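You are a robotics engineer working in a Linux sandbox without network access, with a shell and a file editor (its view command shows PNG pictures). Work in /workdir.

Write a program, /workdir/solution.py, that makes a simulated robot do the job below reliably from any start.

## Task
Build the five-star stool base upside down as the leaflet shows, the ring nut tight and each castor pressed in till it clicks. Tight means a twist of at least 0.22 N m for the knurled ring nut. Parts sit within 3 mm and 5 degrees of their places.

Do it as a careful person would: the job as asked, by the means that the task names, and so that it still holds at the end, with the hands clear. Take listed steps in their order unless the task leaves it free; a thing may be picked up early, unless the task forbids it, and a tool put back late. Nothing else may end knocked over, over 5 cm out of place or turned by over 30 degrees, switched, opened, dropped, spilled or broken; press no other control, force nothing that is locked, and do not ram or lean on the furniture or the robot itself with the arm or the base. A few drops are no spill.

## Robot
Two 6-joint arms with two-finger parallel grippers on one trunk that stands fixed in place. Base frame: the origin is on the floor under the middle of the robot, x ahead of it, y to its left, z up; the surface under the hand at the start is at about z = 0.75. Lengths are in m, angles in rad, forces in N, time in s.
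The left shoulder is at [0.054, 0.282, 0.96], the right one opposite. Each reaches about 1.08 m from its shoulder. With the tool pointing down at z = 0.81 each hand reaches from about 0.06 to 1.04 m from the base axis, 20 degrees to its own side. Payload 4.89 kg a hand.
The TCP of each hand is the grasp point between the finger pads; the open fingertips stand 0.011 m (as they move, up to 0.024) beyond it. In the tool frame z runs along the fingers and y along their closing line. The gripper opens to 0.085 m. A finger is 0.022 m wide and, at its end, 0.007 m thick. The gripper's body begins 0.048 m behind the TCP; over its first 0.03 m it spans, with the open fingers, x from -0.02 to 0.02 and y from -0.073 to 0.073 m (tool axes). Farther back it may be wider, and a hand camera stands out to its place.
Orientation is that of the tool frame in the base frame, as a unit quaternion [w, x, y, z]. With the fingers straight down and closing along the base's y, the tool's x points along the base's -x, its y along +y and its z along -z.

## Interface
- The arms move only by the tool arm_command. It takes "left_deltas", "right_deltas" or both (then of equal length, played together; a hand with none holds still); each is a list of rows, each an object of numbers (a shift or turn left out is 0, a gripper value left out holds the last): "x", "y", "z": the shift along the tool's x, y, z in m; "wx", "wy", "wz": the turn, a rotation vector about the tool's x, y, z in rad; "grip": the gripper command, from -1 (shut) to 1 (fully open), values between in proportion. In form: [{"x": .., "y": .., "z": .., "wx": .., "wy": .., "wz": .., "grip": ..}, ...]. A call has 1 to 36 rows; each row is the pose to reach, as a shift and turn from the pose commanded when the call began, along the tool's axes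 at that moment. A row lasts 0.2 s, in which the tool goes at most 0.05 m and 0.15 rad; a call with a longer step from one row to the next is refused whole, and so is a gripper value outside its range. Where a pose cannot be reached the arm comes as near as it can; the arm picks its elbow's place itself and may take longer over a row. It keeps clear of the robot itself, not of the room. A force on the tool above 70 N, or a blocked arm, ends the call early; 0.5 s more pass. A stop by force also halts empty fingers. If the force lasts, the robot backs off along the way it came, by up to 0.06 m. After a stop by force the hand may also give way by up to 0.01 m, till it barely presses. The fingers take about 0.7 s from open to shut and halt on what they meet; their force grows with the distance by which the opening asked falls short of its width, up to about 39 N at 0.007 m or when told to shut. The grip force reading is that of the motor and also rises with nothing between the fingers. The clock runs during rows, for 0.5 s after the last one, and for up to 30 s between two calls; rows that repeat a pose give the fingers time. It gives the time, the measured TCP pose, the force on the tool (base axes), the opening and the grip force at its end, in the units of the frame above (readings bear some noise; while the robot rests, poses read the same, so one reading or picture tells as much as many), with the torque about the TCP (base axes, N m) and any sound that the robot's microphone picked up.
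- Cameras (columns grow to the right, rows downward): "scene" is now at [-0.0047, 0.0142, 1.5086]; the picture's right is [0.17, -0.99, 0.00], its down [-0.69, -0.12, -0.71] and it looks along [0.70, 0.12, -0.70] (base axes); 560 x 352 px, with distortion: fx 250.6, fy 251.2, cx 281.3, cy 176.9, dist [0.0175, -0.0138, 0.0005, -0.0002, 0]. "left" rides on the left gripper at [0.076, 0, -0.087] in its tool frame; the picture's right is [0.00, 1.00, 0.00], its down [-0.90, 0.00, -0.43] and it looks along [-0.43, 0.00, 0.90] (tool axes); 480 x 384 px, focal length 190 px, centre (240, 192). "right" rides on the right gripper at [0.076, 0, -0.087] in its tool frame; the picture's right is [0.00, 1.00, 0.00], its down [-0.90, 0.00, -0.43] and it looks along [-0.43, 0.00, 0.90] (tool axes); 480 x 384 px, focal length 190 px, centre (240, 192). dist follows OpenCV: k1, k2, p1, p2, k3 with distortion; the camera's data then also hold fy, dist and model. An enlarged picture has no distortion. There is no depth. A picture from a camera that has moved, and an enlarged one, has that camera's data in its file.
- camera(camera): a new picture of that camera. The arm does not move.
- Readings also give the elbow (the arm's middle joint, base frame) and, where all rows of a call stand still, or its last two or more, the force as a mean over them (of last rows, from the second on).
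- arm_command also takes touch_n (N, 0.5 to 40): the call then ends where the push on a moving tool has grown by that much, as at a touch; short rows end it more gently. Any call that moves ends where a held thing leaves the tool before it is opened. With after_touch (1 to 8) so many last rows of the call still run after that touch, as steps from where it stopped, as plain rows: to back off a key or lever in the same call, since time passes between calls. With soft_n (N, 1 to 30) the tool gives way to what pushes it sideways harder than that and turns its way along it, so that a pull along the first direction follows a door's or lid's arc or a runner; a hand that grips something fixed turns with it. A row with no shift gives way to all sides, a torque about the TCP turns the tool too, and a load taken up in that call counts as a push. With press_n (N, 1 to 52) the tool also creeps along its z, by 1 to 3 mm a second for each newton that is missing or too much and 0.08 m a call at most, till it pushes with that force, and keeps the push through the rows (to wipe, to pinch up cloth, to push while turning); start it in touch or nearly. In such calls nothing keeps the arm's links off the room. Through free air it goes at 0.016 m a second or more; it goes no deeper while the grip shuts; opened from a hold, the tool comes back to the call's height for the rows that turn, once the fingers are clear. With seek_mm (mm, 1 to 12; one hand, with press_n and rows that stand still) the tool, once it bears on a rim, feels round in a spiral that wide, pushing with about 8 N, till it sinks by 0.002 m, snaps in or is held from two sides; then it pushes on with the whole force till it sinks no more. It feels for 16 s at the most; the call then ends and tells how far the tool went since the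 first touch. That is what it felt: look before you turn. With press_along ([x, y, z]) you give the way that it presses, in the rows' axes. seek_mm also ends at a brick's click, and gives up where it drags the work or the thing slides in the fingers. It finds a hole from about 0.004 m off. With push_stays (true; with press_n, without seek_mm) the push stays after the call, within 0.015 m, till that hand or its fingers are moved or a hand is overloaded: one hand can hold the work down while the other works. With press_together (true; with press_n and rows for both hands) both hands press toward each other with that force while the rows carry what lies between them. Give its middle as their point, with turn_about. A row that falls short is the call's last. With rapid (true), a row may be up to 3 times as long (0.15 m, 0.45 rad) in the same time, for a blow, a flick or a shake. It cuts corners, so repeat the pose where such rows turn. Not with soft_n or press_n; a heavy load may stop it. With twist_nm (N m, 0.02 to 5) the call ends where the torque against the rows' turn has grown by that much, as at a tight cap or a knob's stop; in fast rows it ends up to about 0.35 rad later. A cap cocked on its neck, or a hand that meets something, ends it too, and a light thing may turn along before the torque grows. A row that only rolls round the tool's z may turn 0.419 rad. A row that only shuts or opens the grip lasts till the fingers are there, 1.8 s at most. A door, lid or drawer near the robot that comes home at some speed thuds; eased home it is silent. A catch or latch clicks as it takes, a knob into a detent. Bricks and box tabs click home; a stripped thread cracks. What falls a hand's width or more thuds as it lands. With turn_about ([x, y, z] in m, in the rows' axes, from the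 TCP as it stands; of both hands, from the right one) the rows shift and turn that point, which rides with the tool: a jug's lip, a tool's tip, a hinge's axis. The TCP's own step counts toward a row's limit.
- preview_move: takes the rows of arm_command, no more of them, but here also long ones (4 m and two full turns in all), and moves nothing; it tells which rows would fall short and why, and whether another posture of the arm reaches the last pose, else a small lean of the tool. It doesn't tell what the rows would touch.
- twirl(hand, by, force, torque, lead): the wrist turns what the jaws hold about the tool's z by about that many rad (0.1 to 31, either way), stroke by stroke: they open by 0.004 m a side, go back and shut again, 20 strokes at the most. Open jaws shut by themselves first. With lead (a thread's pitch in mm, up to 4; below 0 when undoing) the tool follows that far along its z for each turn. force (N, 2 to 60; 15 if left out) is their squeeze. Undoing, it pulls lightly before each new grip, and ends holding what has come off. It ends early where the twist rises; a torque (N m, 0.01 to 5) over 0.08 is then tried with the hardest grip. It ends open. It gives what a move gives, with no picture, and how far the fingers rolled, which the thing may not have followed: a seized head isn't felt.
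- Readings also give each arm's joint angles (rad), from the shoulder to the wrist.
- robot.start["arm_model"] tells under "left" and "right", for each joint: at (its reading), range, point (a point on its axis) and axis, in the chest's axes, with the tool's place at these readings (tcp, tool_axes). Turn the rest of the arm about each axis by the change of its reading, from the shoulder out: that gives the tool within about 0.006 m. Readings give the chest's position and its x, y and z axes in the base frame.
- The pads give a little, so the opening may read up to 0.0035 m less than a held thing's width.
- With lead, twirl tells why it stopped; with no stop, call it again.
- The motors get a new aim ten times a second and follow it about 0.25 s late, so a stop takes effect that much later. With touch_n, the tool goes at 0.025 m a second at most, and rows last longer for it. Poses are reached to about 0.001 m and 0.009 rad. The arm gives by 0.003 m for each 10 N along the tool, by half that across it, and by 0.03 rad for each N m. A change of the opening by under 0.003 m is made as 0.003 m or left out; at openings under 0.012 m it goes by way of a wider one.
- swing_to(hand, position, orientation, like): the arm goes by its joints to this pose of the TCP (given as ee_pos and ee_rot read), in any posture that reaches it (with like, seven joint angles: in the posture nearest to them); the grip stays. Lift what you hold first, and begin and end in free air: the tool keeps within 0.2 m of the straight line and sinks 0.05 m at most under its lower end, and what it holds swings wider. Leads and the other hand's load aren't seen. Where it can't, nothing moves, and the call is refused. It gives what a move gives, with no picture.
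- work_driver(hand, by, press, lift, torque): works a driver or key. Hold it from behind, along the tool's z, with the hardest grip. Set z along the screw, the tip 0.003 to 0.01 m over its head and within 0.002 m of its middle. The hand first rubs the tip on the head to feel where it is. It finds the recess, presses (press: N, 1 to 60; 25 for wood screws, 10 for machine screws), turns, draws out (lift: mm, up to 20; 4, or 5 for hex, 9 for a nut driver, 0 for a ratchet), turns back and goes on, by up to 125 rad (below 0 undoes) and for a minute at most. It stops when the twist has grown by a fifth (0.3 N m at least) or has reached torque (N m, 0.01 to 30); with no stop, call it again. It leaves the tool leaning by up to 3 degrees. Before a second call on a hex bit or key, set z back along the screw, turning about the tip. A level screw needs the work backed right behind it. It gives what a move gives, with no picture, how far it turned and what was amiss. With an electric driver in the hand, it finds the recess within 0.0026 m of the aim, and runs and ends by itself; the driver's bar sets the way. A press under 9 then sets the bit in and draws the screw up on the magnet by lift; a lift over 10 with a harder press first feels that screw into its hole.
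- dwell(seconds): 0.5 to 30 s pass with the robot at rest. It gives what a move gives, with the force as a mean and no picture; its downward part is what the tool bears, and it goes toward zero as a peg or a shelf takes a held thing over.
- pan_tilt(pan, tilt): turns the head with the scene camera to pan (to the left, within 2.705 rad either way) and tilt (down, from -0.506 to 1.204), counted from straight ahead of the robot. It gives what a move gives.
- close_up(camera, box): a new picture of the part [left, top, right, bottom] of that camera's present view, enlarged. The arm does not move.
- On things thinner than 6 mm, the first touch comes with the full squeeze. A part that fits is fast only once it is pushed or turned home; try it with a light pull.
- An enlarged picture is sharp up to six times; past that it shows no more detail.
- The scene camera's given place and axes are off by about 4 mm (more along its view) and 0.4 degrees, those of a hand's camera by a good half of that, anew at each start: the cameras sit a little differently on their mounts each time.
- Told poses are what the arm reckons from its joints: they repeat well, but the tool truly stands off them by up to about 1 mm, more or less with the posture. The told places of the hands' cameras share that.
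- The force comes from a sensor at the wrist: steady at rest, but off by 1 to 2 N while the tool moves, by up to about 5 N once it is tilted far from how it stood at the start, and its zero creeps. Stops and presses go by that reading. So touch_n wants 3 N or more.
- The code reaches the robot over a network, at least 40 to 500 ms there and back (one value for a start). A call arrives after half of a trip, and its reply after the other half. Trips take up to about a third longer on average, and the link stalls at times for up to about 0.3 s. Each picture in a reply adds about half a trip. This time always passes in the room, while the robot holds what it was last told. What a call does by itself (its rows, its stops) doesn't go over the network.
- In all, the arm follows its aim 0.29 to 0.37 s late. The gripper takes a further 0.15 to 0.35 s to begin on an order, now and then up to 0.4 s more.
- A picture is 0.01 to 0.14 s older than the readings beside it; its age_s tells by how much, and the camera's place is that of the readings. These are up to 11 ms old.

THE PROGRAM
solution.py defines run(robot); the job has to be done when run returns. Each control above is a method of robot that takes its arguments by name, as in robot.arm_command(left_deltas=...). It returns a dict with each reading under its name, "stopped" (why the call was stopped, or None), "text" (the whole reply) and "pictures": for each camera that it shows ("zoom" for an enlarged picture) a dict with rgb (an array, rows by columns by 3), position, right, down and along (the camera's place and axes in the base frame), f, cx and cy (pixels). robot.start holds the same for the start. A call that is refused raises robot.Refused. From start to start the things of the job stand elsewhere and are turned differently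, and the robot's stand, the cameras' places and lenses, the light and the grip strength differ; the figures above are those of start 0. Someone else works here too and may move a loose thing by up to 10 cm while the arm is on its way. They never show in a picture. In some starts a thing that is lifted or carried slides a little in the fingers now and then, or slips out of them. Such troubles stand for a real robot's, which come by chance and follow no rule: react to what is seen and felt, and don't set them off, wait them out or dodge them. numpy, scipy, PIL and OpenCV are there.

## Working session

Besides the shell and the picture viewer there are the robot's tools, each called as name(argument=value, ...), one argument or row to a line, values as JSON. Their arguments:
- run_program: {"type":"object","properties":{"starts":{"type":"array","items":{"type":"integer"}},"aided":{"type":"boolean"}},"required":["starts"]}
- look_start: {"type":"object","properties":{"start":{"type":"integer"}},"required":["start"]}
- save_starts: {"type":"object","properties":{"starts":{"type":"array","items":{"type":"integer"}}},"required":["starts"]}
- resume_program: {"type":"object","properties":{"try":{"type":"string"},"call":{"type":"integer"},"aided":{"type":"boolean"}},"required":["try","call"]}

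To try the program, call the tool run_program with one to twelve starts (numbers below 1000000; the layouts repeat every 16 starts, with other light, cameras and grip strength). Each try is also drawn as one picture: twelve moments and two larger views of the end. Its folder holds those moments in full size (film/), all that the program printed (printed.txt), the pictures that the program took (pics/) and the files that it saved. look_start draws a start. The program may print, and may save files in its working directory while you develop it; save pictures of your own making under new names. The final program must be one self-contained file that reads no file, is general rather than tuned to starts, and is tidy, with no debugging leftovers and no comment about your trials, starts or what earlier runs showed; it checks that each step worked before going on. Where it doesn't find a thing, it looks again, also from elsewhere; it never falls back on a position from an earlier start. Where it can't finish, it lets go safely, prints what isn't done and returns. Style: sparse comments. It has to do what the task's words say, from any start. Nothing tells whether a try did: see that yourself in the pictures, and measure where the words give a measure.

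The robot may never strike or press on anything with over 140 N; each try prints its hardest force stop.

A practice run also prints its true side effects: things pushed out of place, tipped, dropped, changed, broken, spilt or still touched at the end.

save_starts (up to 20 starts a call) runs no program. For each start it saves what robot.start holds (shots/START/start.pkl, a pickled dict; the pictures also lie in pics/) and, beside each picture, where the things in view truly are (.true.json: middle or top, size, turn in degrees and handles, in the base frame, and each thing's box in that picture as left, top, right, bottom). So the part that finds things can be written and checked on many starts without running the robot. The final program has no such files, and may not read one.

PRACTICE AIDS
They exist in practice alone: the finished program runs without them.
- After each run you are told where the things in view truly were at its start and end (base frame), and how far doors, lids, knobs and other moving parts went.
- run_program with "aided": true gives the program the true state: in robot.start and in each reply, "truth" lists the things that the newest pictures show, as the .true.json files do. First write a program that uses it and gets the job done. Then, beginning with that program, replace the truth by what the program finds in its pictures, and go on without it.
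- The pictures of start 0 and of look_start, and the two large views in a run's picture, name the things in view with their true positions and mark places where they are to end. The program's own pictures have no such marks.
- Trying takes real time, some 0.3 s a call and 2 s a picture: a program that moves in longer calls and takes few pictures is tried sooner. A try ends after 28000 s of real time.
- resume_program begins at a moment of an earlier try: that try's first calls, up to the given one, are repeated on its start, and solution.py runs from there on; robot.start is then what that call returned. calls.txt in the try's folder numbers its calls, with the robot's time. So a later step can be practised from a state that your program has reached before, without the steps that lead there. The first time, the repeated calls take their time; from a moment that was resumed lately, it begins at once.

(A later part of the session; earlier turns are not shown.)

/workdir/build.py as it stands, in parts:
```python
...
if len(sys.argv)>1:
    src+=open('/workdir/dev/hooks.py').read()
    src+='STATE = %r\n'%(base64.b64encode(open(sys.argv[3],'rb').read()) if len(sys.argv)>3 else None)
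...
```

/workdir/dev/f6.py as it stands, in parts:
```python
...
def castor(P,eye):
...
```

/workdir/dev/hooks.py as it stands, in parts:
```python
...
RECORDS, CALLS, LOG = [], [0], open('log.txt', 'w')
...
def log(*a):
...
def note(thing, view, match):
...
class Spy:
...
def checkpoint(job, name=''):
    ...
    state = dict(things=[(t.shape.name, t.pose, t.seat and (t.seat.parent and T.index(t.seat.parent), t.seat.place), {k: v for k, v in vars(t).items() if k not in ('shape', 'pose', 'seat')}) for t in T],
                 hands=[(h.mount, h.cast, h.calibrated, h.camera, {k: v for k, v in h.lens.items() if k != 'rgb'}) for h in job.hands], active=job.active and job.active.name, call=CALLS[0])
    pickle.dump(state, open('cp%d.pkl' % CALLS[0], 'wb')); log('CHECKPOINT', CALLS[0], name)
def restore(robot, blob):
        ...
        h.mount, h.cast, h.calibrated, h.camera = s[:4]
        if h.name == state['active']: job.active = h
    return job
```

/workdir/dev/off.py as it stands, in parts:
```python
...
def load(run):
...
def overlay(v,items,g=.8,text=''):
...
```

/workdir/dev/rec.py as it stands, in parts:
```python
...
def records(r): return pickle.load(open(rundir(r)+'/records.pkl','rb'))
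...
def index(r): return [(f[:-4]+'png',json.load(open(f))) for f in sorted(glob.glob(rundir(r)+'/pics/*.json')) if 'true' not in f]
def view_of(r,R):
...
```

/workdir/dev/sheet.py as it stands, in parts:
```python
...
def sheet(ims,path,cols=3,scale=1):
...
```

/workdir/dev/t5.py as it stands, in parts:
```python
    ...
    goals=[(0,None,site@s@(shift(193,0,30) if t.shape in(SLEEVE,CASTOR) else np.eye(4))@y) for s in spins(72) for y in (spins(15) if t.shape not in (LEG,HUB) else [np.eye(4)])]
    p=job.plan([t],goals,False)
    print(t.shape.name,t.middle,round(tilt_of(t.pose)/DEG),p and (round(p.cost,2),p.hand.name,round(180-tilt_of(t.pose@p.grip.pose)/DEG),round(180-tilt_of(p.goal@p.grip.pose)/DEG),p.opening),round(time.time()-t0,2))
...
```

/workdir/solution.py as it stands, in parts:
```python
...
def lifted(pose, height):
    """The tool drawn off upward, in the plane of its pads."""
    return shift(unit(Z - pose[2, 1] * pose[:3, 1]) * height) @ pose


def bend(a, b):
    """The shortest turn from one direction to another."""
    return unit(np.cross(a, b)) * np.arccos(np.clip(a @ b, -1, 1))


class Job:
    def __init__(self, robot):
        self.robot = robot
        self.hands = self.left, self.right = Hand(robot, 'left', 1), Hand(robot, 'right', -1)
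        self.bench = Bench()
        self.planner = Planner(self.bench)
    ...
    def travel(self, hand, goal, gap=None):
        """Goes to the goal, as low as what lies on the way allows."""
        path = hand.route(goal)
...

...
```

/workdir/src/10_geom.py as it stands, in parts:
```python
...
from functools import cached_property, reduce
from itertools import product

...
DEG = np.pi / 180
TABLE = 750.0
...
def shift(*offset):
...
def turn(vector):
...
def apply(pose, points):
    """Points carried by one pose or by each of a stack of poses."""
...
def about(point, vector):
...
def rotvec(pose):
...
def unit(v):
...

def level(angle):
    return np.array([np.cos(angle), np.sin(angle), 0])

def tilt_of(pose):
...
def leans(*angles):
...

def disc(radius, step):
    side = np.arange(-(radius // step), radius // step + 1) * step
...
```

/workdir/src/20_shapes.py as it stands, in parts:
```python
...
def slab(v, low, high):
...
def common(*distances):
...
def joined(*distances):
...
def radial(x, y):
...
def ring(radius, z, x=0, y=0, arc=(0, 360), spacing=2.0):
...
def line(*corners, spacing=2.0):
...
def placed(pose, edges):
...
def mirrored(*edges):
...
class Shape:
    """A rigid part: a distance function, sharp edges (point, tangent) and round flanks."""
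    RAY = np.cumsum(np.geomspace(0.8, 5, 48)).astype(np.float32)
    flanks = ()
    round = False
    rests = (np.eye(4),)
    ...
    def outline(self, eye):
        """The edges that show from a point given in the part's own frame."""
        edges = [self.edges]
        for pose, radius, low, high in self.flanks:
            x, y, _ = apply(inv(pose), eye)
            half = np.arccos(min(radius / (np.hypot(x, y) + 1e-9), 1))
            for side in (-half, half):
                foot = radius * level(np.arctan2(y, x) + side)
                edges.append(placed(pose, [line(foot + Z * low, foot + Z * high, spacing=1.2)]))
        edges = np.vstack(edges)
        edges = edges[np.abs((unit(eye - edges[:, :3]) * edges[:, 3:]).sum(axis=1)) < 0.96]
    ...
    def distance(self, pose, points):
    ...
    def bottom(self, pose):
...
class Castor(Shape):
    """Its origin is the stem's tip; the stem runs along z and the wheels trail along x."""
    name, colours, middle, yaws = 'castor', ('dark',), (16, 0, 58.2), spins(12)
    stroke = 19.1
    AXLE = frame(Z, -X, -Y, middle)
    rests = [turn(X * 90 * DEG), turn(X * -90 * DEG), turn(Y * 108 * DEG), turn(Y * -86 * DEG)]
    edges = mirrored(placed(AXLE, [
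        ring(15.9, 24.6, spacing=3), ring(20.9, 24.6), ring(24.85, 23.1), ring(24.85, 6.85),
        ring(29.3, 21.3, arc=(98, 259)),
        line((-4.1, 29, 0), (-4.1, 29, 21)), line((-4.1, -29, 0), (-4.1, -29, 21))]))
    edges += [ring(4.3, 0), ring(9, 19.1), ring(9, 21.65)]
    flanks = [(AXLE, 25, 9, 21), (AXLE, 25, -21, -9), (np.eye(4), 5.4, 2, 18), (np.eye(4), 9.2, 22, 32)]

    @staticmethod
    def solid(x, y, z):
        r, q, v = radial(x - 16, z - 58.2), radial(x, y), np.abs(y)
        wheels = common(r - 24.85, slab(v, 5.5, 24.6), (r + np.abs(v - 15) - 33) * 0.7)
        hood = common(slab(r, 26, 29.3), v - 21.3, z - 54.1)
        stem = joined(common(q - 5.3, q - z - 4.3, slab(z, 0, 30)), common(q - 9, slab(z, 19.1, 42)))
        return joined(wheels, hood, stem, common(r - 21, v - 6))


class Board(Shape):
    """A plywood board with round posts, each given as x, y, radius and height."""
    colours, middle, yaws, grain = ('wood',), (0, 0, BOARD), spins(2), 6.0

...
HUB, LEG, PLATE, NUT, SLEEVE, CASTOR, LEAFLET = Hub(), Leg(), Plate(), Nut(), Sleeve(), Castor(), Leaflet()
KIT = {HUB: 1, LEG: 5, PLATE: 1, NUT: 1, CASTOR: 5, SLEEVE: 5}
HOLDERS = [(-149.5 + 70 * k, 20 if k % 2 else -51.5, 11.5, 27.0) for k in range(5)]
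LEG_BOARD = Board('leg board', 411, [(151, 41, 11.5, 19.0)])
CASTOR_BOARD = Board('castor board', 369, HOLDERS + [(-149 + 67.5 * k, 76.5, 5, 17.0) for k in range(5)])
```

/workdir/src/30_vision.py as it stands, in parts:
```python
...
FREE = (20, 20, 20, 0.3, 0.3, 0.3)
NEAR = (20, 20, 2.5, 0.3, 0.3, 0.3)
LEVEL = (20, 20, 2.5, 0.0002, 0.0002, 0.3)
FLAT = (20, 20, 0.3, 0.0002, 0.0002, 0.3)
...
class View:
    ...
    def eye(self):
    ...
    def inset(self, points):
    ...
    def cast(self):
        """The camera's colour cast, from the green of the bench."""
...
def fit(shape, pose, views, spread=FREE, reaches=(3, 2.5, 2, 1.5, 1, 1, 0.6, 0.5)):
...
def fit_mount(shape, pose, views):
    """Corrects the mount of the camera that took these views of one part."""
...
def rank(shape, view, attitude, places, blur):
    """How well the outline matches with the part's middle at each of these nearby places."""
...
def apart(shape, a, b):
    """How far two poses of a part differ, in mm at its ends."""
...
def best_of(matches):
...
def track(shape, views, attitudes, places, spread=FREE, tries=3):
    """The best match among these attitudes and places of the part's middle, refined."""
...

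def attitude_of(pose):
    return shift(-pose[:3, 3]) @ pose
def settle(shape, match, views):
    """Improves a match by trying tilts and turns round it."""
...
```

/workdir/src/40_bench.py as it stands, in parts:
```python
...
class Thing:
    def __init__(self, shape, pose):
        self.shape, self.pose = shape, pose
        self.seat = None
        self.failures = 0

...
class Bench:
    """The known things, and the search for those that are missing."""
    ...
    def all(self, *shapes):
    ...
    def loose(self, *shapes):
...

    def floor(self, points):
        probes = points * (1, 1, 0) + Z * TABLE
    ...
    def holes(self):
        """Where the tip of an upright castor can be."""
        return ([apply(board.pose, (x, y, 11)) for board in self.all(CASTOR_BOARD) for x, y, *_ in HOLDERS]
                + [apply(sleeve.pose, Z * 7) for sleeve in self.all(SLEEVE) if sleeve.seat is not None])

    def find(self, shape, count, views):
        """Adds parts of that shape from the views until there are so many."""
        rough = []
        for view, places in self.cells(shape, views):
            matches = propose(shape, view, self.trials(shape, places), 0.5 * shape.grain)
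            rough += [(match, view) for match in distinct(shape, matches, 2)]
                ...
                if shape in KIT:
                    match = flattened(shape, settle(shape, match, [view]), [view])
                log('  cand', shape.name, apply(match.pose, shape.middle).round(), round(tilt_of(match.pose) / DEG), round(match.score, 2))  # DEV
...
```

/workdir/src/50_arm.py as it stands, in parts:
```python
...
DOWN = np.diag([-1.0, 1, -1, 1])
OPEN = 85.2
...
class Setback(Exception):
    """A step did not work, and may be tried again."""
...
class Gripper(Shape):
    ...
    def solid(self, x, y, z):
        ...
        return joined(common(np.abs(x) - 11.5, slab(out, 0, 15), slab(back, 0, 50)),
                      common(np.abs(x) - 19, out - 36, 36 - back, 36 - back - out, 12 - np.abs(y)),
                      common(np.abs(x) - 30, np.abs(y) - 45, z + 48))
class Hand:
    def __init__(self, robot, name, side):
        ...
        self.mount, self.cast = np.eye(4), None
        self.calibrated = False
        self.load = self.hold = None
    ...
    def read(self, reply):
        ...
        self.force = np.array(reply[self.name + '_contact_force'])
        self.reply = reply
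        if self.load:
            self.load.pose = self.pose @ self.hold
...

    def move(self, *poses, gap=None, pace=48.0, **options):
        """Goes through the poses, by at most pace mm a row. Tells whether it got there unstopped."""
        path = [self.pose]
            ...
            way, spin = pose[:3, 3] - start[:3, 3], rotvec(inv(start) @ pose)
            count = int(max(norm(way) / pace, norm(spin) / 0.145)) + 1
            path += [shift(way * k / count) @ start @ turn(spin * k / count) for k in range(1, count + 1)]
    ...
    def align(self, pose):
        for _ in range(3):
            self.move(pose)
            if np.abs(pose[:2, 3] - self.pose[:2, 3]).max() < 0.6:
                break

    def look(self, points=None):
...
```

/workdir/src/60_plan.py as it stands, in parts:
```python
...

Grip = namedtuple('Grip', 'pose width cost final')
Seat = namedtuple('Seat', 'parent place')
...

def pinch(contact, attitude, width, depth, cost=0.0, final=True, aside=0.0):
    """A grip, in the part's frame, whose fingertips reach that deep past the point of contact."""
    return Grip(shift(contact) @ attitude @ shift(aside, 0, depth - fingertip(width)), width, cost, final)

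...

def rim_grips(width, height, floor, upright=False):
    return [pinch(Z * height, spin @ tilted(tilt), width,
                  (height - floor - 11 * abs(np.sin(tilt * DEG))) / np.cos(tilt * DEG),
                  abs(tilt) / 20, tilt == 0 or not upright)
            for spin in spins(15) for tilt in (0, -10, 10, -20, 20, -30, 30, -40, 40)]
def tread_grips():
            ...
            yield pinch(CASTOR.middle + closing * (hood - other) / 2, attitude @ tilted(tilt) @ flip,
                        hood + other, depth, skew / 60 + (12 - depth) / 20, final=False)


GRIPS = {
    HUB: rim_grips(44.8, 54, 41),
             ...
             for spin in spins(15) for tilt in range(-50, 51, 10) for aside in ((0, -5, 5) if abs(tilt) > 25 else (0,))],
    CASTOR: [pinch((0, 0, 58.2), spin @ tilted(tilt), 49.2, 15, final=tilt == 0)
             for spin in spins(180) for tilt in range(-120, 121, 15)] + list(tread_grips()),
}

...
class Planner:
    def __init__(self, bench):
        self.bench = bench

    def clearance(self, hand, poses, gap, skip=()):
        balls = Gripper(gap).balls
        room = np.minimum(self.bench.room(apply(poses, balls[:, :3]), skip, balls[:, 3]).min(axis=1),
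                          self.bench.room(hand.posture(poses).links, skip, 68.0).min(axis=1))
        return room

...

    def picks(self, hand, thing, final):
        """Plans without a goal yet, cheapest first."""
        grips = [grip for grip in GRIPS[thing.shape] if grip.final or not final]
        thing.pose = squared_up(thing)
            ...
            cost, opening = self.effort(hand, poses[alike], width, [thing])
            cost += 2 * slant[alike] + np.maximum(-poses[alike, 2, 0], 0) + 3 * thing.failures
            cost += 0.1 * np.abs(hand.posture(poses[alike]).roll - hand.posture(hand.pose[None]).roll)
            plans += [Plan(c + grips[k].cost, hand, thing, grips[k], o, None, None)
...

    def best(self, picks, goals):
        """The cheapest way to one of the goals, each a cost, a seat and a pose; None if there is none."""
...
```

View /workdir/pics/a.png

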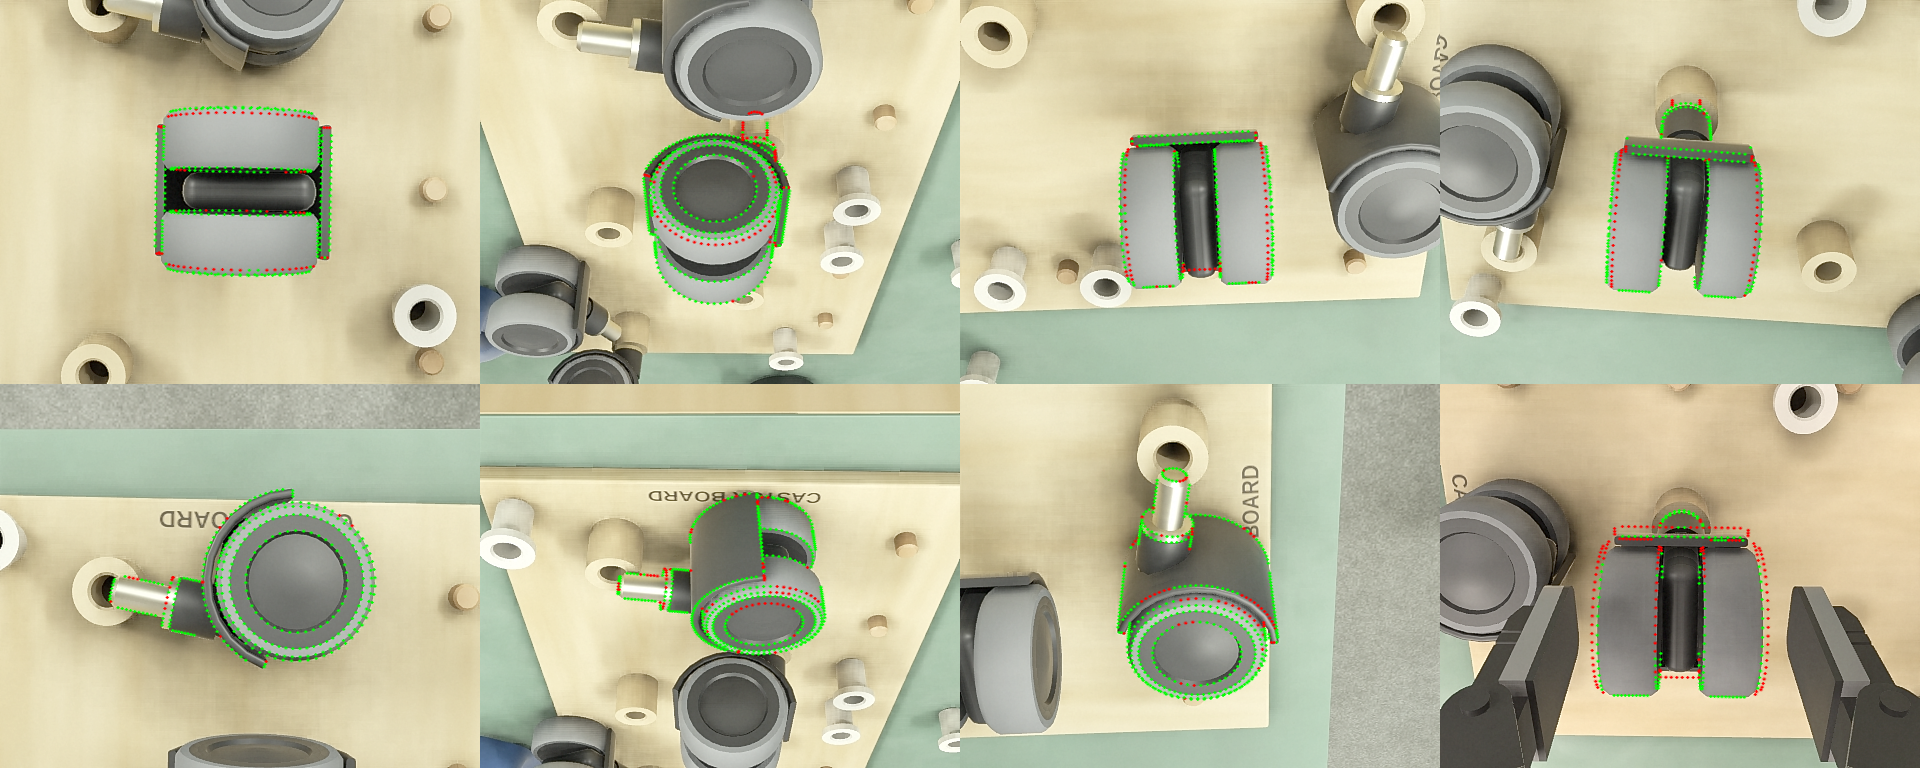

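```bash
cd /workdir; python3 - <<'E'
p='src/20_shapes.py';s=open(p).read()
s=s.replace('''    """A rigid part: a distance function, sharp edges (point, tangent) and round flanks."""
    RAY = np.cumsum(np.geomspace(0.8, 5, 48)).astype(np.float32)
    flanks = ()
''','''    """A rigid part: a distance function, sharp edges (point, tangent), and the blunt edges and round
    flanks that show in profile only. Its stroke is how far it goes into its seat."""
    RAY = np.cumsum(np.geomspace(0.8, 5, 48)).astype(np.float32)
    blunt = flanks = ()
''')
s=s.replace('''        edges = [self.edges]
        for pose, radius, low, high in self.flanks:''','''        edges = [self.edges]
        for edge in self.blunt:
            edges.append(edge[self.solid(*(edge[:, :3] + 1.5 * unit(edge[:, :3] - eye)).T) > -0.15])
        for pose, radius, low, high in self.flanks:''')
s=s.replace('''                edges.append(placed(pose, [line(foot + Z * low, foot + Z * high, spacing=1.2)]))
''','''                edge = placed(pose, [line(foot + Z * low, foot + Z * high, spacing=1.2)])
                edges.append(edge[self.solid(*edge[:, :3].T) < 0.5])
''')
a=s.index("    edges = mirrored(placed(AXLE, [");b=s.index("class Board")
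s=s[:a]+'''    edges = mirrored(placed(AXLE, [
        ring(15.86, 24.5, spacing=3), ring(20.86, 24.5), ring(23.4, 6.86), ring(29.3, 21.1, arc=(98, 256)),
        line((-4, 29, 0), (-4, 29, 21), spacing=1.5), line((-7.1, -28.4, 0), (-7.1, -28.4, 21), spacing=1.5),
        line((-3.6, 26, 0), (-3.6, 26, 21)), line((-6.4, -25.4, 0), (-6.4, -25.4, 21))]))
    edges += [ring(4.2, 0), ring(9, 19.1), ring(9, 21.6)]
    blunt = mirrored(placed(AXLE, [ring(23.44, 24.5), ring(24.88, 23.05), ring(24.88, 8.3)]))
    flanks = [(AXLE, 24.9, 9, 22), (AXLE, 24.9, -22, -9), (AXLE, 29.3, -21, 21),
              (np.eye(4), 5.45, 2, 18), (np.eye(4), 9.15, 22, 32)]

    @staticmethod
    def solid(x, y, z):
        r, q, v = radial(x - 16, z - 58.1), radial(x, y), np.abs(y)
        wheels = common(r - 24.88, slab(v, 6.86, 24.5), (r + np.abs(v - 15.68) - 32.25) * 0.7)
        hood = common(slab(r, 26.2, 29.3), v - 21.1, z + 0.054 * x - 53.4)
        stem = joined(common(q - 5.4, q - z - 4.2, slab(z, 0, 30)), common(q - 9, slab(z, 19.1, 42)))
        return joined(wheels, hood, stem, common(r - 20, v - 7))


'''+s[b:]
s=s.replace("(16, 0, 58.2)","(16, 0, 58.1)").replace("turn(Y * 108 * DEG), turn(Y * -86 * DEG)]","turn(Y * 108 * DEG), turn(Y * -73 * DEG)]")
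s=s.replace("KIT = {HUB: 1, LEG: 5, PLATE: 1, NUT: 1, CASTOR: 5, SLEEVE: 5}","KIT = {HUB: 1, LEG: 5, PLATE: 1, NUT: 1, SLEEVE: 5, CASTOR: 5}")
open(p,'w').write(s)

p='src/10_geom.py';s=open(p).read()
s=s.replace('''def level(angle):''','''def bend(a, b):
    """The shortest turn from one direction to another."""
    return unit(np.cross(a, b)) * np.arccos(np.clip(a @ b, -1, 1))


def attitude_of(pose):
    return shift(-pose[:3, 3]) @ pose


def level(angle):''')
s=s.replace('''def disc(''','''def around(point, radius):
    return point + radius * unit(np.array(list(product((-1.0, 0, 1), repeat=3))))


def disc(''')
open(p,'w').write(s)

p='src/30_vision.py';s=open(p).read()
a=s.index("def attitude_of")
s=s[:a]+'''def settle(shape, match, views, spread=FREE):
    """Improves a match by trying tilts, turns and shifts round it, as far as the spread allows."""
    free = spread[3] > 0.1
    yaws = (0,) if shape.round else (0, -5 / shape.radius, 5 / shape.radius)
    tilts = leans(7, 16) if free else leans()
    for _ in range(3):
        if match.score > 0.88:
            break
        middle = apply(match.pose, shape.middle)
        attitudes = [lean @ turn(Z * yaw) @ attitude_of(match.pose) for lean in tilts for yaw in yaws]
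        depths = (0, -5, 5) if spread is FREE else (0,)
        places = np.vstack([middle + disc(10, 0.6 * shape.grain) + unit(middle - views[0].eye) * d for d in depths])
        before, match = match, best_of([match, track(shape, views, attitudes, places, spread, 4)])
        if match.score < before.score + 0.02:
            break
    return match


def flattened(shape, match, views):
    """The match made level, where the pictures bear that out as well."""
    up = max((match.pose[:3, :3] @ rest[2, :3] for rest in shape.rests[:1 if shape.round else 2]), key=lambda v: v[2])
    middle, attitude = apply(match.pose, shape.middle), turn(bend(up, Z)) @ attitude_of(match.pose)
    flat = track(shape, views, [attitude], middle + disc(5, 1), LEVEL)
    return flat if flat.score > match.score - 0.04 else match


'''
open(p,'w').write(s)

p='src/50_arm.py';s=open(p).read()
s=s.replace("36 - back - out, 12 - np.abs(y)),","self.side * (34 - back) / 60 - out),")
s=s.replace('''            count = int(max(norm(way) / pace, norm(spin) / 0.145)) + 1''','''            count = int(max(norm(way) / pace, norm(spin) / swing)) + 1''').replace("pace=48.0, **options","pace=48.0, swing=0.145, **options").replace("by at most pace mm a row.","by at most pace and swing a row.")
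s=s.replace('''        self.reply = reply
''','''        self.torque = np.array(reply[self.name + '_wrist_torque'])
        self.reply = reply
''')
open(p,'w').write(s)

p='src/40_bench.py';s=open(p).read()
s=s.replace("""        self.seat = None
        self.failures = 0""","""        self.seat, self.home = None, False
        self.failures = 0""")
s=s.replace("settle(shape, match, [view]), [view])","settle(shape, match, [view], NEAR), [view])")
s=s.replace('''    def floor(self''','''    def seated(self, *shapes):
        return [thing for thing in self.all(*shapes) if thing.seat]

    def floor(self''')
s=s.replace("[apply(sleeve.pose, Z * 7) for sleeve in self.all(SLEEVE) if sleeve.seat is not None]","[apply(sleeve.pose, Z * 7) for sleeve in self.seated(SLEEVE)]").replace("(x, y, 11))","(x, y, 12))")
s=s.rstrip()+'''

    def follow_star(self, view):
        """Moves what is built so far to where the view shows it."""
        star, core = self.seated(*KIT), self.seated(PLATE) or self.seated(HUB)
        shape, middle = core[0].shape, core[0].middle
        match = best_of(track(shape, [view], shape.yaws, middle + spot + disc(45, 3), FLAT, 2) for spot in disc(125, 60))
        if match.score < 0.5:
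            return False

        def fitness(angle):
            move = shift(apply(match.pose, shape.middle)[:2] - middle[:2], 0) @ about(middle, Z * angle)
            return sum(rank(part.shape, view, attitude_of(move @ part.pose), apply(move, [part.middle]), 3)[0]
                       for part in star) - 0.1 * abs(angle), move

        move = max(map(fitness, np.arange(-180, 180, 1.5) * DEG), key=lambda entry: entry[0])[1]
        log('  star', match.score, apply(move, middle) - middle, rotvec(move)[2] / DEG)  # DEV
        for part in star:
            part.pose = move @ part.pose
        return True

    def displace(self, thing, pose):
        """Gives a thing a new pose; what sits in it goes along."""
        for other in self.seated(*KIT):
            if other.seat.parent is thing:
                self.displace(other, pose @ inv(thing.pose) @ other.pose)
        thing.pose = pose


'''
open(p,'w').write(s)

p='src/60_plan.py';s=open(p).read()
s=s.replace("Grip = namedtuple('Grip', 'pose width cost final')","Grip = namedtuple('Grip', 'pose width cost')")
s=s.replace("cost=0.0, final=True, aside=0.0","cost=0.0, aside=0.0").replace("width, cost, final)","width, cost)")
s=s.replace("def rim_grips(width, height, floor, upright=False):","def rim_grips(width, height, floor):").replace("""np.cos(tilt * DEG),
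                  abs(tilt) / 20, tilt == 0 or not upright)""","np.cos(tilt * DEG), abs(tilt) / 20)")
s=s.replace("skew / 60 + (12 - depth) / 20, final=False)","1.5 + skew / 60 + (12 - depth) / 20)")
s=s.replace("""    CASTOR: [pinch((0, 0, 58.2), spin @ tilted(tilt), 49.2, 15, final=tilt == 0)
             for spin in spins(180) for tilt in range(-120, 121, 15)] + list(tread_grips()),
}""","""    CASTOR: [PRESS_GRIP, *tread_grips()] + [pinch(CASTOR.middle, spin @ tilted(tilt), 49, 13, 1 + side)
                                            for side, spin in enumerate(spins(180)) for tilt in range(-162, 163, 9)],
}
SEATS = {
    LEG: (HUB, spins(72)),
    PLATE: (HUB, [shift(Z * 36)]),
    NUT: (PLATE, [shift(Z * 16)]),
    SLEEVE: (LEG, [shift(193, 0, 13.8)]),
    CASTOR: (SLEEVE, [shift(Z * 4.4)]),
}""").replace("GRIPS = {","PRESS_GRIP = pinch(Z * 58, DOWN, 49, 15)\nGRIPS = {")
s=s.replace("def picks(self, hand, thing, final):","def picks(self, hand, thing):").replace("grips = [grip for grip in GRIPS[thing.shape] if grip.final or not final]","grips = GRIPS[thing.shape]")
s=s.replace('''    def __init__(self, bench):
        self.bench = bench
''','''    def __init__(self, bench, hands):
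        self.bench, self.hands = bench, hands
        self.site = None
''')
s=s.replace('''        room = np.minimum(self.bench.room(apply(poses, balls[:, :3]), skip, balls[:, 3]).min(axis=1),
                          self.bench.room(hand.posture(poses).links, skip, 68.0).min(axis=1))
        return room''','''        return np.minimum(self.bench.room(apply(poses, balls[:, :3]), skip, balls[:, 3]).min(axis=1),
                          self.bench.room(hand.posture(poses).links, skip, 68.0).min(axis=1))''')
s=s.replace("+ 3 * thing.failures\n","+ 3 * thing.failures + hand.parked\n")
a=s.index("    def best(self")
s=s[:a]+'''    def best(self, things, goals):
        """The cheapest plan for one of the things and one of the goals, each a cost, a seat and a pose."""
        best = Plan(np.inf, *[None] * 6)
        picks = [pick for hand in self.hands for thing in things for pick in self.picks(hand, thing) if goals]
        costs = np.array([cost for cost, _, _ in goals])
        poses = np.array([shift(Z * 10 * bool(seat)) @ pose for _, seat, pose in goals])
        for pick in sorted(picks, key=lambda plan: plan.cost):
            if pick.cost >= best.cost:
                break
            hand, tools = pick.hand, poses @ pick.grip.pose
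            roll = hand.posture(tools).roll - hand.posture((pick.thing.pose @ pick.grip.pose)[None]).roll
            across = -hand.side * poses[:, 1, 3] * (goals[0][1] is not None)
            base = pick.cost + costs + 0.1 * np.abs(roll) + (across - across.min()) / 250
            least = base + self.strain(hand, tools)
            hopeful = [k for k in np.argsort(least)[:24] if least[k] < best.cost - 0.3]
            if hopeful:
                cost = base[hopeful] + self.effort(hand, tools[hopeful], pick.grip.width, [pick.thing])[0]
                if cost.min() < best.cost:
                    _, seat, goal = goals[hopeful[cost.argmin()]]
                    best = pick._replace(cost=cost.min(), seat=seat, goal=goal)
        return best if best.hand else None

    def choose_site(self):
        """A place for the star, clear of the boards, where the left hand reaches every leg and socket."""
        hub, boards = self.bench.all(HUB)[0], self.bench.all(LEG_BOARD, CASTOR_BOARD)
        between = np.mean([board.pose[:3, 3] for board in boards], axis=0)
        front = min(apply(board.pose, board.shape.hull)[:, 0].min() for board in boards)
        sites = [shift(between[0] + x, between[1] + y, TABLE) @ spin
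                 for x in range(-80, 1, 10) for y in range(-40, 61, 20) for spin in spins(4, 72)]

        def cost(site):
            legs = site @ np.array(spins(72))
            tools = np.vstack([legs @ GRIPS[LEG][0].pose, legs @ shift(193, 0, 20) @ PRESS_GRIP.pose])
            sockets = apply(legs, (193, 0, 4))
            room = min(board.shape.distance(board.pose, sockets).min() for board in boards)
            return (self.strain(self.hands[0], tools).max() + max(60 - room, 0) / 15
                    + max(front - sockets[:, 0].min(), 0) / 20 + norm(site[:3, 3] - hub.pose[:3, 3]) / 1000)

        self.site = min(sites, key=cost)
        log('site', self.site[:3, 3], rotvec(self.site)[2] / DEG, cost(self.site))  # DEV

    def from_star(self, points):
        """How far the points are from where the whole star stands or is to stand."""
        site = next((hub.pose for hub in self.bench.seated(HUB)), self.site)
        points = points * (1, 1, 0) + Z * (TABLE + 10)
        return joined(HUB.distance(site, points) - 15, *(LEG.distance(site @ spin, points) for spin in spins(72)))

    def in_the_way(self):
        return [thing for thing in self.bench.loose(PLATE, NUT, SLEEVE, CASTOR)
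                if self.from_star(apply(thing.pose, thing.shape.hull)).min() < 22]

    def to_seat(self, things):
        shape = things[0].shape
        if shape is HUB:
            return self.best(things, [(0, None, self.site @ spin) for spin in spins(72)])
        holder, places = SEATS[shape]
        seats = [Seat(parent, place) for parent in self.bench.seated(holder) for place in places
                 if not any(other.seat.parent is parent and np.allclose(other.seat.place, place)
                            for other in self.bench.seated(shape))]
        return self.best(things, [(0, seat, seat.parent.pose @ seat.place @ spin)
                                  for seat in seats for spin in spins(360 if shape is LEG else 15)])

    def spots(self, thing):
        """Free places on the bench between the boards, each with a cost."""
        spots = self.site[:3, 3] + disc(260, 25)
        spots = spots[spots[:, 0] > self.site[0, 3] - 150 + thing.shape.radius]
        others = [other.shape.distance(other.pose, spots + Z * z) for other in self.bench.things
                  for z in (4, 25) if other is not thing]
        room = joined(self.from_star(spots), *others) - min(thing.shape.radius, 50)
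        cost = 30 / np.maximum(room, 1) + norm(spots - self.hands[0].base, axis=1) / 400
        return [(cost[k], spots[k]) for k in np.argsort(cost) if room[k] > 24]

    def aside(self, things):
        """A plan that lays one of the things on a free place, from where the left hand can take it."""
        for thing in sorted(things, key=lambda thing: thing.failures):
            shape, goals, taken = thing.shape, [], []
            for cost, spot in self.spots(thing):
                if all(norm(spot - other) > 70 for other in taken):
                    taken.append(spot)
                    outward = unit(spot - self.hands[0].base)
                    for (k, rest), spin in product(enumerate(shape.rests[:2 if shape.round else 4]), spins(15)):
                        pose = spin @ rest @ shift(-shape.middle)
                        goals.append((cost + 0.7 * k + 2 * outward @ pose[:3, 2], None,
                                      shift(spot - Z * shape.bottom(pose)) @ pose))
            if plan := self.best([thing], goals):
                return plan


'''
open(p,'w').write(s)
E
cat > src/70_job.py <<'E'
# ---------------------------------------------------------------- the job

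PITCH = 3.0
TIGHT = 0.35


def lifted(pose, height):
    """The tool drawn off upward, in the plane of its pads."""
    return shift(unit(Z - pose[2, 1] * pose[:3, 1]) * height) @ pose


def require(condition, trouble):
    if not condition:
        raise Setback(trouble)
    return condition


class Job:
    def __init__(self, robot):
        self.robot = robot
        self.hands = self.left, self.right = Hand(robot, 'left', 1), Hand(robot, 'right', -1)
        self.bench = Bench()
        self.planner = Planner(self.bench, self.hands)
        self.unsure = True
        self.viewpoints = cycle([(600, 0), (690, 70), (620, -70)])

    # moving

    def travel(self, hand, goal, gap=None):
        """Goes to the goal, as low as what lies on the way allows."""
        path = hand.route(goal)
        for height in np.arange(path[:, 2, 3].min(), 1100, 8):
            path[:, 2, 3] = np.maximum(path[:, 2, 3], height)
            room = self.planner.clearance(hand, path, max(gap or 0, hand.gap), [hand.load]).min()
            if hand.load:
                room = min(room, self.bench.room(apply(path @ hand.hold, hand.load.shape.hull), [hand.load]).min())
            if room > (16 if hand.load else 30):
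                break
        require(hand.move(path[0], *path[::3], path[-1], goal, gap=gap), 'the way was not clear, or the part slipped')

    def park(self, hand):
        if not hand.parked:
            self.travel(hand, shift(430, 50 + 670 * hand.side, 1150) @ DOWN)
            hand.parked = True

    def use(self, hand):
        self.park(self.right if hand is self.left else self.left)
        hand.parked = False

    def release(self, hand, opening):
        hand.load = None
        hand.grip(opening)
        hand.move(lifted(hand.pose, 45), pace=25)

    # looking

    def view_from(self, hand, place):
        self.travel(hand, shift(place) @ tilted(-10) @ shift(-hand.camera[:3, 3]), OPEN)

    def survey(self):
        """Looks over the whole bench, and brings what is known of it up to date."""
        bench, wide, tiles = self.bench, [], []
        x, aside = next(self.viewpoints)
        for hand, y in sorted([(self.left, 470), (self.right, -150)], key=lambda entry: entry[0].parked):
            hand.parked = False
            self.view_from(hand, (x, y + aside, 1280))
            wide.append(hand.look())
            hand.cast = wide[-1].cast()
            tiles += [hand.look(np.array([(ahead, y + side + half, TABLE + 20) for half in (-215, 215)]))
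                      for ahead in (640, 920) for side in (-160, 160)]
        for shape in LEG_BOARD, CASTOR_BOARD, LEAFLET:
            bench.find(shape, 1, wide)
        require(len(bench.all(LEG_BOARD, CASTOR_BOARD)) == 2, 'a board was not found')
        if bench.seated(HUB):
            self.check_star()
        for thing in bench.loose(*KIT):
            view = max(tiles, key=lambda tile: tile.inset(thing.middle))
            if fit(thing.shape, thing.pose, [view], LEVEL).score < 0.7:
                bench.things.remove(thing)
        for shape in sorted(KIT, key=lambda shape: -shape.radius):
            bench.find(shape, KIT[shape], tiles)

    def check_star(self):
        """Finds what is built so far, and forgets the parts that no longer sit in it."""
        self.use(self.left)
        centre = self.bench.seated(HUB)[0].middle
        self.view_from(self.left, (centre[0] - 70, centre[1], 1200))
        view = self.left.look(centre + disc(300, 100))
        require(self.bench.follow_star(view), 'the base was not found')
        for leg in self.bench.seated(LEG):
            self.measure(leg, view, FLAT)

    def match(self, thing, view, spread):
        view.screens[1:] = [(other.shape, other.pose) for other in self.bench.all(*KIT) if other is not thing]
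        match = settle(thing.shape, fit(thing.shape, thing.pose, [view], spread), [view], spread)
        if spread is FREE and thing is not view.hand.load:
            match = flattened(thing.shape, match, [view])
        note(thing, view, match)  # DEV
        return match

    def measure(self, thing, view, spread=FREE):
        match = self.match(thing, view, spread)
        if match.score > 0.55:
            self.bench.displace(thing, match.pose)
        return match.score > 0.55

    def inspect(self, hand, thing, spread=FREE):
        return self.measure(thing, hand.look(around(thing.middle, thing.shape.radius + 12)), spread)

    def search_near(self, hand, thing):
        """Looks round the place where the thing was."""
        self.bench.things.remove(thing)
        self.view_from(hand, thing.middle + (-110, 0, 330))
        count = len(self.bench.all(thing.shape)) + 1
        require(self.bench.find(thing.shape, count, [hand.look(thing.middle + disc(130 + thing.shape.radius, 20))]),
                f'a {thing.shape.name} is not where it was')
        return self.bench.things[-1]

    def calibrate(self, hand, thing):
        """Finds how the camera sits on its mount, from views of one part from several sides."""
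        views, pose = [], thing.pose
        for yaw, tilt in (100, 10), (0, 20), (-100, 10), (0, -15):
            tool = shift(thing.middle) @ turn(Z * yaw * DEG) @ tilted(tilt) @ shift(-15, 0, -125)
            lean = np.cross(unit(thing.middle - hand.base), Z) * 4 * DEG
            for _ in range(12):
                if hand.posture(tool[None]).slack < 15:
                    tool = about(thing.middle, lean) @ tool
            self.travel(hand, tool, OPEN)
            views.append(hand.look(around(thing.middle, thing.shape.radius + 10)))
            require(self.measure(thing, views[-1]), f'a {thing.shape.name} is not where it was')
        match = fit_mount(thing.shape, thing.pose, views)
        log('mount', hand.name, hand.mount[:3, 3], rotvec(hand.mount) / DEG, match.score, match.pose[:3, 3])  # DEV
        if match.score < 0.7:
            hand.mount = np.eye(4)
            raise Setback('the views do not agree')
        thing.pose, hand.calibrated = match.pose, True

    # handling

    def approach(self, things, choose):
        """Brings a hand over one of the things, and gives the plan that a close look bears out."""
        plan = require(choose(things), f'no way to take a {things[0].shape.name}')
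        for turn_number in range(5):
            hand, thing = plan.hand, plan.thing
            self.use(hand)
            if not hand.calibrated:
                self.calibrate(hand, min(self.bench.loose(thing.shape), key=lambda it: norm(it.middle - hand.base)))
            self.travel(hand, lifted(thing.pose @ plan.grip.pose, 55), plan.opening)
            seen = self.inspect(hand, thing)
            thing = thing if seen else self.search_near(hand, thing)
            plan = require(choose([thing]), f'no way to take a {thing.shape.name}')
            change = inv(hand.pose) @ lifted(thing.pose @ plan.grip.pose, 55)
            if seen and plan.hand is hand and (norm(rotvec(change)) < 0.4 or turn_number > 1):
                return plan
        raise Setback(f'a {things[0].shape.name} keeps moving')

    def grasp(self, hand, thing, tool, width, opening):
        if norm(rotvec(inv(hand.pose) @ tool)) > 0.4:
            self.travel(hand, lifted(tool, 50), opening)
        hand.move(lifted(tool, 48), gap=opening)
        require(hand.move(tool, touch_n=8), f'the fingers met something at a {thing.shape.name}')
        hand.grip(0)
        log('  grip', hand.gap, width, hand.force)  # DEV
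        require(abs(hand.gap - width) < 4.5, f'the fingers missed a {thing.shape.name}')

    def carry(self, things, choose):
        plan = self.approach(things, choose)
        hand, thing, grip = plan.hand, plan.thing, plan.grip
        log('carry', thing.shape.name, hand.name, 'cost', plan.cost, thing.middle, 'to', 'seat' if plan.seat else 'spot', plan.goal[:3, 3], 'tilts', 180 - tilt_of(thing.pose @ grip.pose) / DEG, 180 - tilt_of(plan.goal @ grip.pose) / DEG)  # DEV
        thing.failures += 1
        self.grasp(hand, thing, thing.pose @ grip.pose, grip.width, plan.opening)
        hand.load, hand.hold = thing, inv(grip.pose)
        require(hand.move(shift(Z * 24) @ hand.pose, pace=13), f'a {thing.shape.name} slipped')
        if plan.seat:
            self.insert(plan)
        else:
            self.set_down(hand, plan.goal)
            if thing.shape is HUB:
                thing.seat, thing.home = Seat(None, plan.goal), True
        thing.failures -= 1

    def set_down(self, hand, pose):
        thing = hand.load
        self.travel(hand, shift(Z * 20) @ pose @ inv(hand.hold))
        hand.move(shift(Z * -3) @ pose @ inv(hand.hold), touch_n=4)
        self.release(hand, hand.gap + 14)
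        thing.pose = pose

    def line_up(self, hand, seat):
        """Sets the held part just over its seat, with both in one picture. Gives the pose that it is to reach."""
        thing, parent = hand.load, seat.parent
        for _ in range(4):
            mouth = apply(parent.pose @ seat.place, Z * 20)
            view = hand.look(np.vstack([around(thing.middle, thing.shape.radius + 6),
                                        around(mouth, 30 if thing.shape in (SLEEVE, CASTOR) else 65)]))
            require(self.measure(thing, view), f'a {thing.shape.name} shifted in the fingers')
            hand.hold = inv(hand.pose) @ thing.pose
            require(self.measure(parent, view, FLAT), f'the {parent.shape.name} is not where it was')
            goal = parent.pose @ seat.place
            if thing.shape is not LEG:
                goal = shift(goal[:3, 3]) @ turn(bend(thing.pose[:3, 2], Z)) @ attitude_of(thing.pose)
            over = shift(Z * (thing.shape.stroke + 4)) @ goal
            close = apart(thing.shape, thing.pose, over) < 3
            log('  off', thing.pose[:3, 3] - goal[:3, 3], rotvec(inv(goal) @ thing.pose) / DEG)  # DEV
            require(hand.align(over @ inv(hand.hold)), f'a {thing.shape.name} could not be lined up')
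            if close:
                break
        return goal

    def insert(self, plan):
        hand, thing, shape = plan.hand, plan.thing, plan.thing.shape
        self.travel(hand, shift(Z * (shape.stroke + 16)) @ plan.goal @ inv(hand.hold))
        for _ in range(4):
            goal = self.line_up(hand, plan.seat)
            over, weight = hand.pose, hand.force[2]
            require(hand.move(shift(Z * (-6 if shape is NUT else -10)) @ over, pace=3.5), f'a {shape.name} slipped')
            log('  enter', thing.pose[:3, 3] - goal[:3, 3], hand.force, weight)  # DEV
            if hand.force[2] - weight < 4:
                break
            hand.move(over)
        else:
            raise Setback(f'a {shape.name} would not go in')
        hand.move(shift(Z * (goal[2, 3] - thing.pose[2, 3] - 2)) @ hand.pose, touch_n=6)
        log('  down', thing.pose[:3, 3] - goal[:3, 3], hand.force)  # DEV
        thing.seat = plan.seat
        if plan.grip is PRESS_GRIP:
            return self.press(hand, thing)
        self.release(hand, plan.grip.width + 10)
        if shape not in (NUT, CASTOR):
            self.confirm(hand, thing, goal)

    def confirm(self, hand, thing, goal):
        """Checks by sight that the part sits fully down in its seat."""
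        thing.pose = goal
        view = hand.look(around(thing.middle, thing.shape.radius + 12))
        seated, free = self.match(thing, view, FLAT), self.match(thing, view, FREE)
        thing.home = (seated.score > max(0.55, free.score - 0.15) and apart(thing.shape, seated.pose, goal) < 5
                      and (free.score < seated.score + 0.04 or apply(free.pose, thing.shape.middle)[2] < thing.middle[2] + 2.5))
        thing.pose = seated.pose if thing.home else free.pose
        if not thing.home:
            thing.seat = None
            raise Setback(f'a {thing.shape.name} is not down in its seat')

    def tighten(self, nut):
        """Runs the nut down stroke by stroke, slowly near the end, till the wrist feels it tight."""
        hand, plate, grip = self.left, nut.seat.parent, GRIPS[NUT][0]
        self.use(hand)

        def start():
            tool = shift(nut.pose[:3, 3]) @ grip.pose
            return tool @ turn(Z * (hand.posture(tool[None]).roll[0] - 2.8))

        def screw(angle, swing, **options):
            steps = np.linspace(0, angle, int(angle / swing) + 2)[1:]
            return hand.move(*[hand.pose @ shift(Z * a * PITCH / 2 / np.pi) @ turn(Z * a) for a in steps], swing=0.4, **options)

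        self.travel(hand, lifted(start(), 20), 72)
        for _ in range(8):
            view = hand.look(around(plate.middle + Z * 8, 56))
            require(self.measure(nut, view) and self.measure(plate, view, FLAT), 'the nut is not on the spigot')
            free = (nut.pose[2, 3] - plate.pose[2, 3] - 16.5) / PITCH * 2 * np.pi
            hand.align(start())
            hand.grip(0)
            log('  nut', free, hand.gap, hand.force, hand.torque)  # DEV
            require(abs(hand.gap - grip.width) < 4.5, 'the fingers missed the nut')
            rest, quick = hand.torque[2], np.clip(free, 0.1, 5.3)
            if not (screw(quick, 0.14, twist_nm=TIGHT) and screw(5.4 - quick, 0.06, twist_nm=TIGHT)):
                for _ in range(6):
                    log('  twist', hand.torque, hand.posture(hand.pose[None]).roll)  # DEV
                    nut.home = hand.torque[2] - rest > TIGHT and free < 7
                    if nut.home:
                        break
                    screw(0.03, 0.03)
                self.release(hand, 72)
                require(nut.home, 'the nut is not tight')
                self.inspect(hand, nut)
                return self.check_star()
            nut.pose = shift(Z * -5.4 * PITCH / 2 / np.pi) @ nut.pose
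            hand.grip(72)
            hand.move(*[hand.pose @ turn(Z * -a) for a in np.linspace(0, 5.4, 15)[1:]], swing=0.4)
        raise Setback('the nut does not run down')

    def regrip(self, castor):
        """Takes a castor that stands loose in its sleeve from straight above, and presses it."""
        hand, sleeve = self.left, castor.seat.parent
        self.use(hand)

        def tool():
            upright = shift(sleeve.pose[:2, 3], castor.pose[2, 3]) @ turn(bend(castor.pose[:3, 2], Z)) @ attitude_of(castor.pose)
            tools = upright @ np.array(spins(180)) @ PRESS_GRIP.pose
            return tools[np.argmin(self.planner.strain(hand, tools) + (0, 1.5))]

        self.travel(hand, lifted(tool(), 55), 70)
        if not self.inspect(hand, castor) or tilt_of(castor.pose) > 0.3:
            castor.seat = None
            raise Setback('a castor does not stand in its sleeve')
        self.grasp(hand, castor, tool(), PRESS_GRIP.width, 70)
        hand.load, hand.hold = castor, inv(hand.pose) @ castor.pose
        self.press(hand, castor)

    def press(self, hand, castor):
        """Swivels the held castor to trail outward, and presses it till it clicks."""
        sleeve = castor.seat.parent
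        outward, trail = sleeve.seat.parent.pose[:3, 0], castor.pose[:3, 0]
        roll = hand.posture(hand.pose[None]).roll[0]
        wanted = (roll + np.arctan2(np.cross(trail, outward)[2], trail @ outward) + np.pi) % (2 * np.pi) - np.pi
        hand.move(*hand.route(hand.pose @ turn(Z * (roll - np.clip(wanted, -2.95, 2.95))))[3::3])
        log('  swivelled', castor.pose[:3, 3] - sleeve.pose[:3, 3], hand.force, hand.torque)  # DEV
        for force in 10, 20, 30, 40, 50:
            hand.move(*[hand.pose] * 6, press_n=force)
            log('  press', force, castor.pose[:3, 3] - sleeve.pose[:3, 3], hand.force)  # DEV
            castor.home = 'click' in hand.reply.get('heard', '')
            if castor.home:
                break
        self.release(hand, 66)
        self.inspect(hand, castor)
        require(castor.home, 'a castor did not click')

    # the order of work

    def let_go(self):
        """Lays down whatever a hand holds, and draws the hands off."""
        for hand in self.hands:
            if hand.load and hand.gap > 5 and not hand.load.seat:
                thing = hand.load
                spot = min(self.planner.spots(thing), key=lambda entry: norm(entry[1] - thing.middle))[1]
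                self.set_down(hand, shift(spot[:2] - thing.middle[:2], TABLE - thing.shape.bottom(thing.pose)) @ thing.pose)
            elif hand.pose[2, 3] < 950:
                self.release(hand, hand.gap + 12)

    def advance(self, shape):
        """Takes the next step toward having all parts of that shape home."""
        bench, planner = self.bench, self.planner
        if self.unsure:
            self.let_go()
            self.survey()
            self.unsure = False
        for thing in bench.seated(shape):
            if not thing.home:
                return self.tighten(thing) if shape is NUT else self.regrip(thing)
        things = require(bench.loose(shape), f'a {shape.name} was not found')
        if shape is HUB:
            planner.choose_site()
        if shape in (HUB, LEG) and planner.in_the_way():
            return self.carry(planner.in_the_way(), planner.aside)
        self.carry(things, lambda these: planner.to_seat(these) or planner.aside(these))

    def lacking(self, shape):
        return KIT[shape] - sum(thing.home for thing in self.bench.seated(shape))

    def build(self):
        for shape in KIT:
            setbacks = 0
            for _ in range(40):
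                if not self.lacking(shape) or setbacks > 3:
                    break
                try:
                    self.advance(shape)
                    checkpoint(self)  # DEV
                except (Setback, self.robot.Refused) as trouble:
                    print(f'Trying again: {trouble}.')
                    log('SETBACK', trouble)  # DEV
                    self.unsure, setbacks = True, setbacks + 1
            if self.lacking(shape):
                break


def run(robot):
    job = Job(robot)
    job.build()
    job.let_go()
    for hand in job.hands:
        job.park(hand)
    undone = [f'{job.lacking(shape)} x {shape.name}' for shape in KIT if job.lacking(shape)]
    print('Not fitted: ' + ', '.join(undone) if undone else 'The base is built.')
E
sed -i 's/from itertools import product/from itertools import cycle, product/' src/10_geom.py
python3 - <<'E'
p='/workdir/src/50_arm.py';s=open(p).read()
s=s.replace("self.calibrated = False","self.calibrated = self.parked = False")
s=s.replace('''            self.move(pose)
            if np.abs(pose[:2, 3] - self.pose[:2, 3]).max() < 0.6:
                break
''','''            if not self.move(pose):
                return False
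            if np.abs(pose[:2, 3] - self.pose[:2, 3]).max() < 0.6:
                break
        return norm(pose[:3, 3] - self.pose[:3, 3]) < 3
''')
open(p,'w').write(s)
p='/workdir/src/40_bench.py';s=open(p).read()
s=s.replace('''until there are so many."""
''','''until there are so many."""
        if len(self.all(shape)) >= count:
            return True
''')
open(p,'w').write(s)
p='/workdir/dev/hooks.py';s=open(p).read()
s=s.replace("active=job.active and job.active.name,","site=job.planner.site, poses=[(h.pose, h.parked) for h in job.hands],").replace("        if h.name == state['active']: job.active = h\n","").replace("; log('CHECKPOINT', CALLS[0], name)","")
open(p,'w').write(s)
E
cat > dev/full.py <<'E'
_run = run
def run(robot):
    t = time.time(); _run(Spy(robot)); log('END real', time.time() - t)
E
python3 build.py dev full.py; python3 -m pyflakes solution.py 2>&1 | head; cd dev; cat > t6.py <<'E'
from rec import *
A=records('012');ims=[]
for k in 12,13,15,18,19,21:
    R=A[k];v=view_of('012',R);t=time.time();m=settle(CASTOR,fit(CASTOR,R['before'],[v]),[v]);print(k,round(m.score,2),m.pose[:3,3],round(tilt_of(m.pose)/DEG,1),round(time.time()-t,2),(inv(v.screens[0][1])@m.pose)[:3,3])
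    ims.append(overlay(v,[(CASTOR,m.pose)]))
sheet(ims,'../pics/a.png',3)
E
python3 t6.py; sed -i 's/p=job.plan(\[t\],goals,False)/p=job.planner.best([t],goals)/' t5.py; python3 t5.py | grep cand
```

```text
python3.13: No module named pyflakesTraceback (most recent call last):
  File "/workdir/dev/t6.py", line 1, in <module>
    from rec import *
  File "/workdir/dev/rec.py", line 1, in <module>
    from off import *
  File "/workdir/dev/off.py", line 4, in <module>
    from sol import *
  File "/workdir/dev/sol.py", line 948, in <module>
    NUT: rim_grips(56.5, 10, 2.5, upright=True),
         ~~~~~~~~~^^^^^^^^^^^^^^^^^^^^^^^^^^^^^
TypeError: rim_grips() got an unexpected keyword argument 'upright'
Traceback (most recent call last):
  File "/workdir/dev/t5.py", line 1, in <module>
    from off import *
  File "/workdir/dev/off.py", line 4, in <module>
    from sol import *
  File "/workdir/dev/sol.py", line 948, in <module>
    NUT: rim_grips(56.5, 10, 2.5, upright=True),
         ~~~~~~~~~^^^^^^^^^^^^^^^^^^^^^^^^^^^^^
TypeError: rim_grips() got an unexpected keyword argument 'upright'
```

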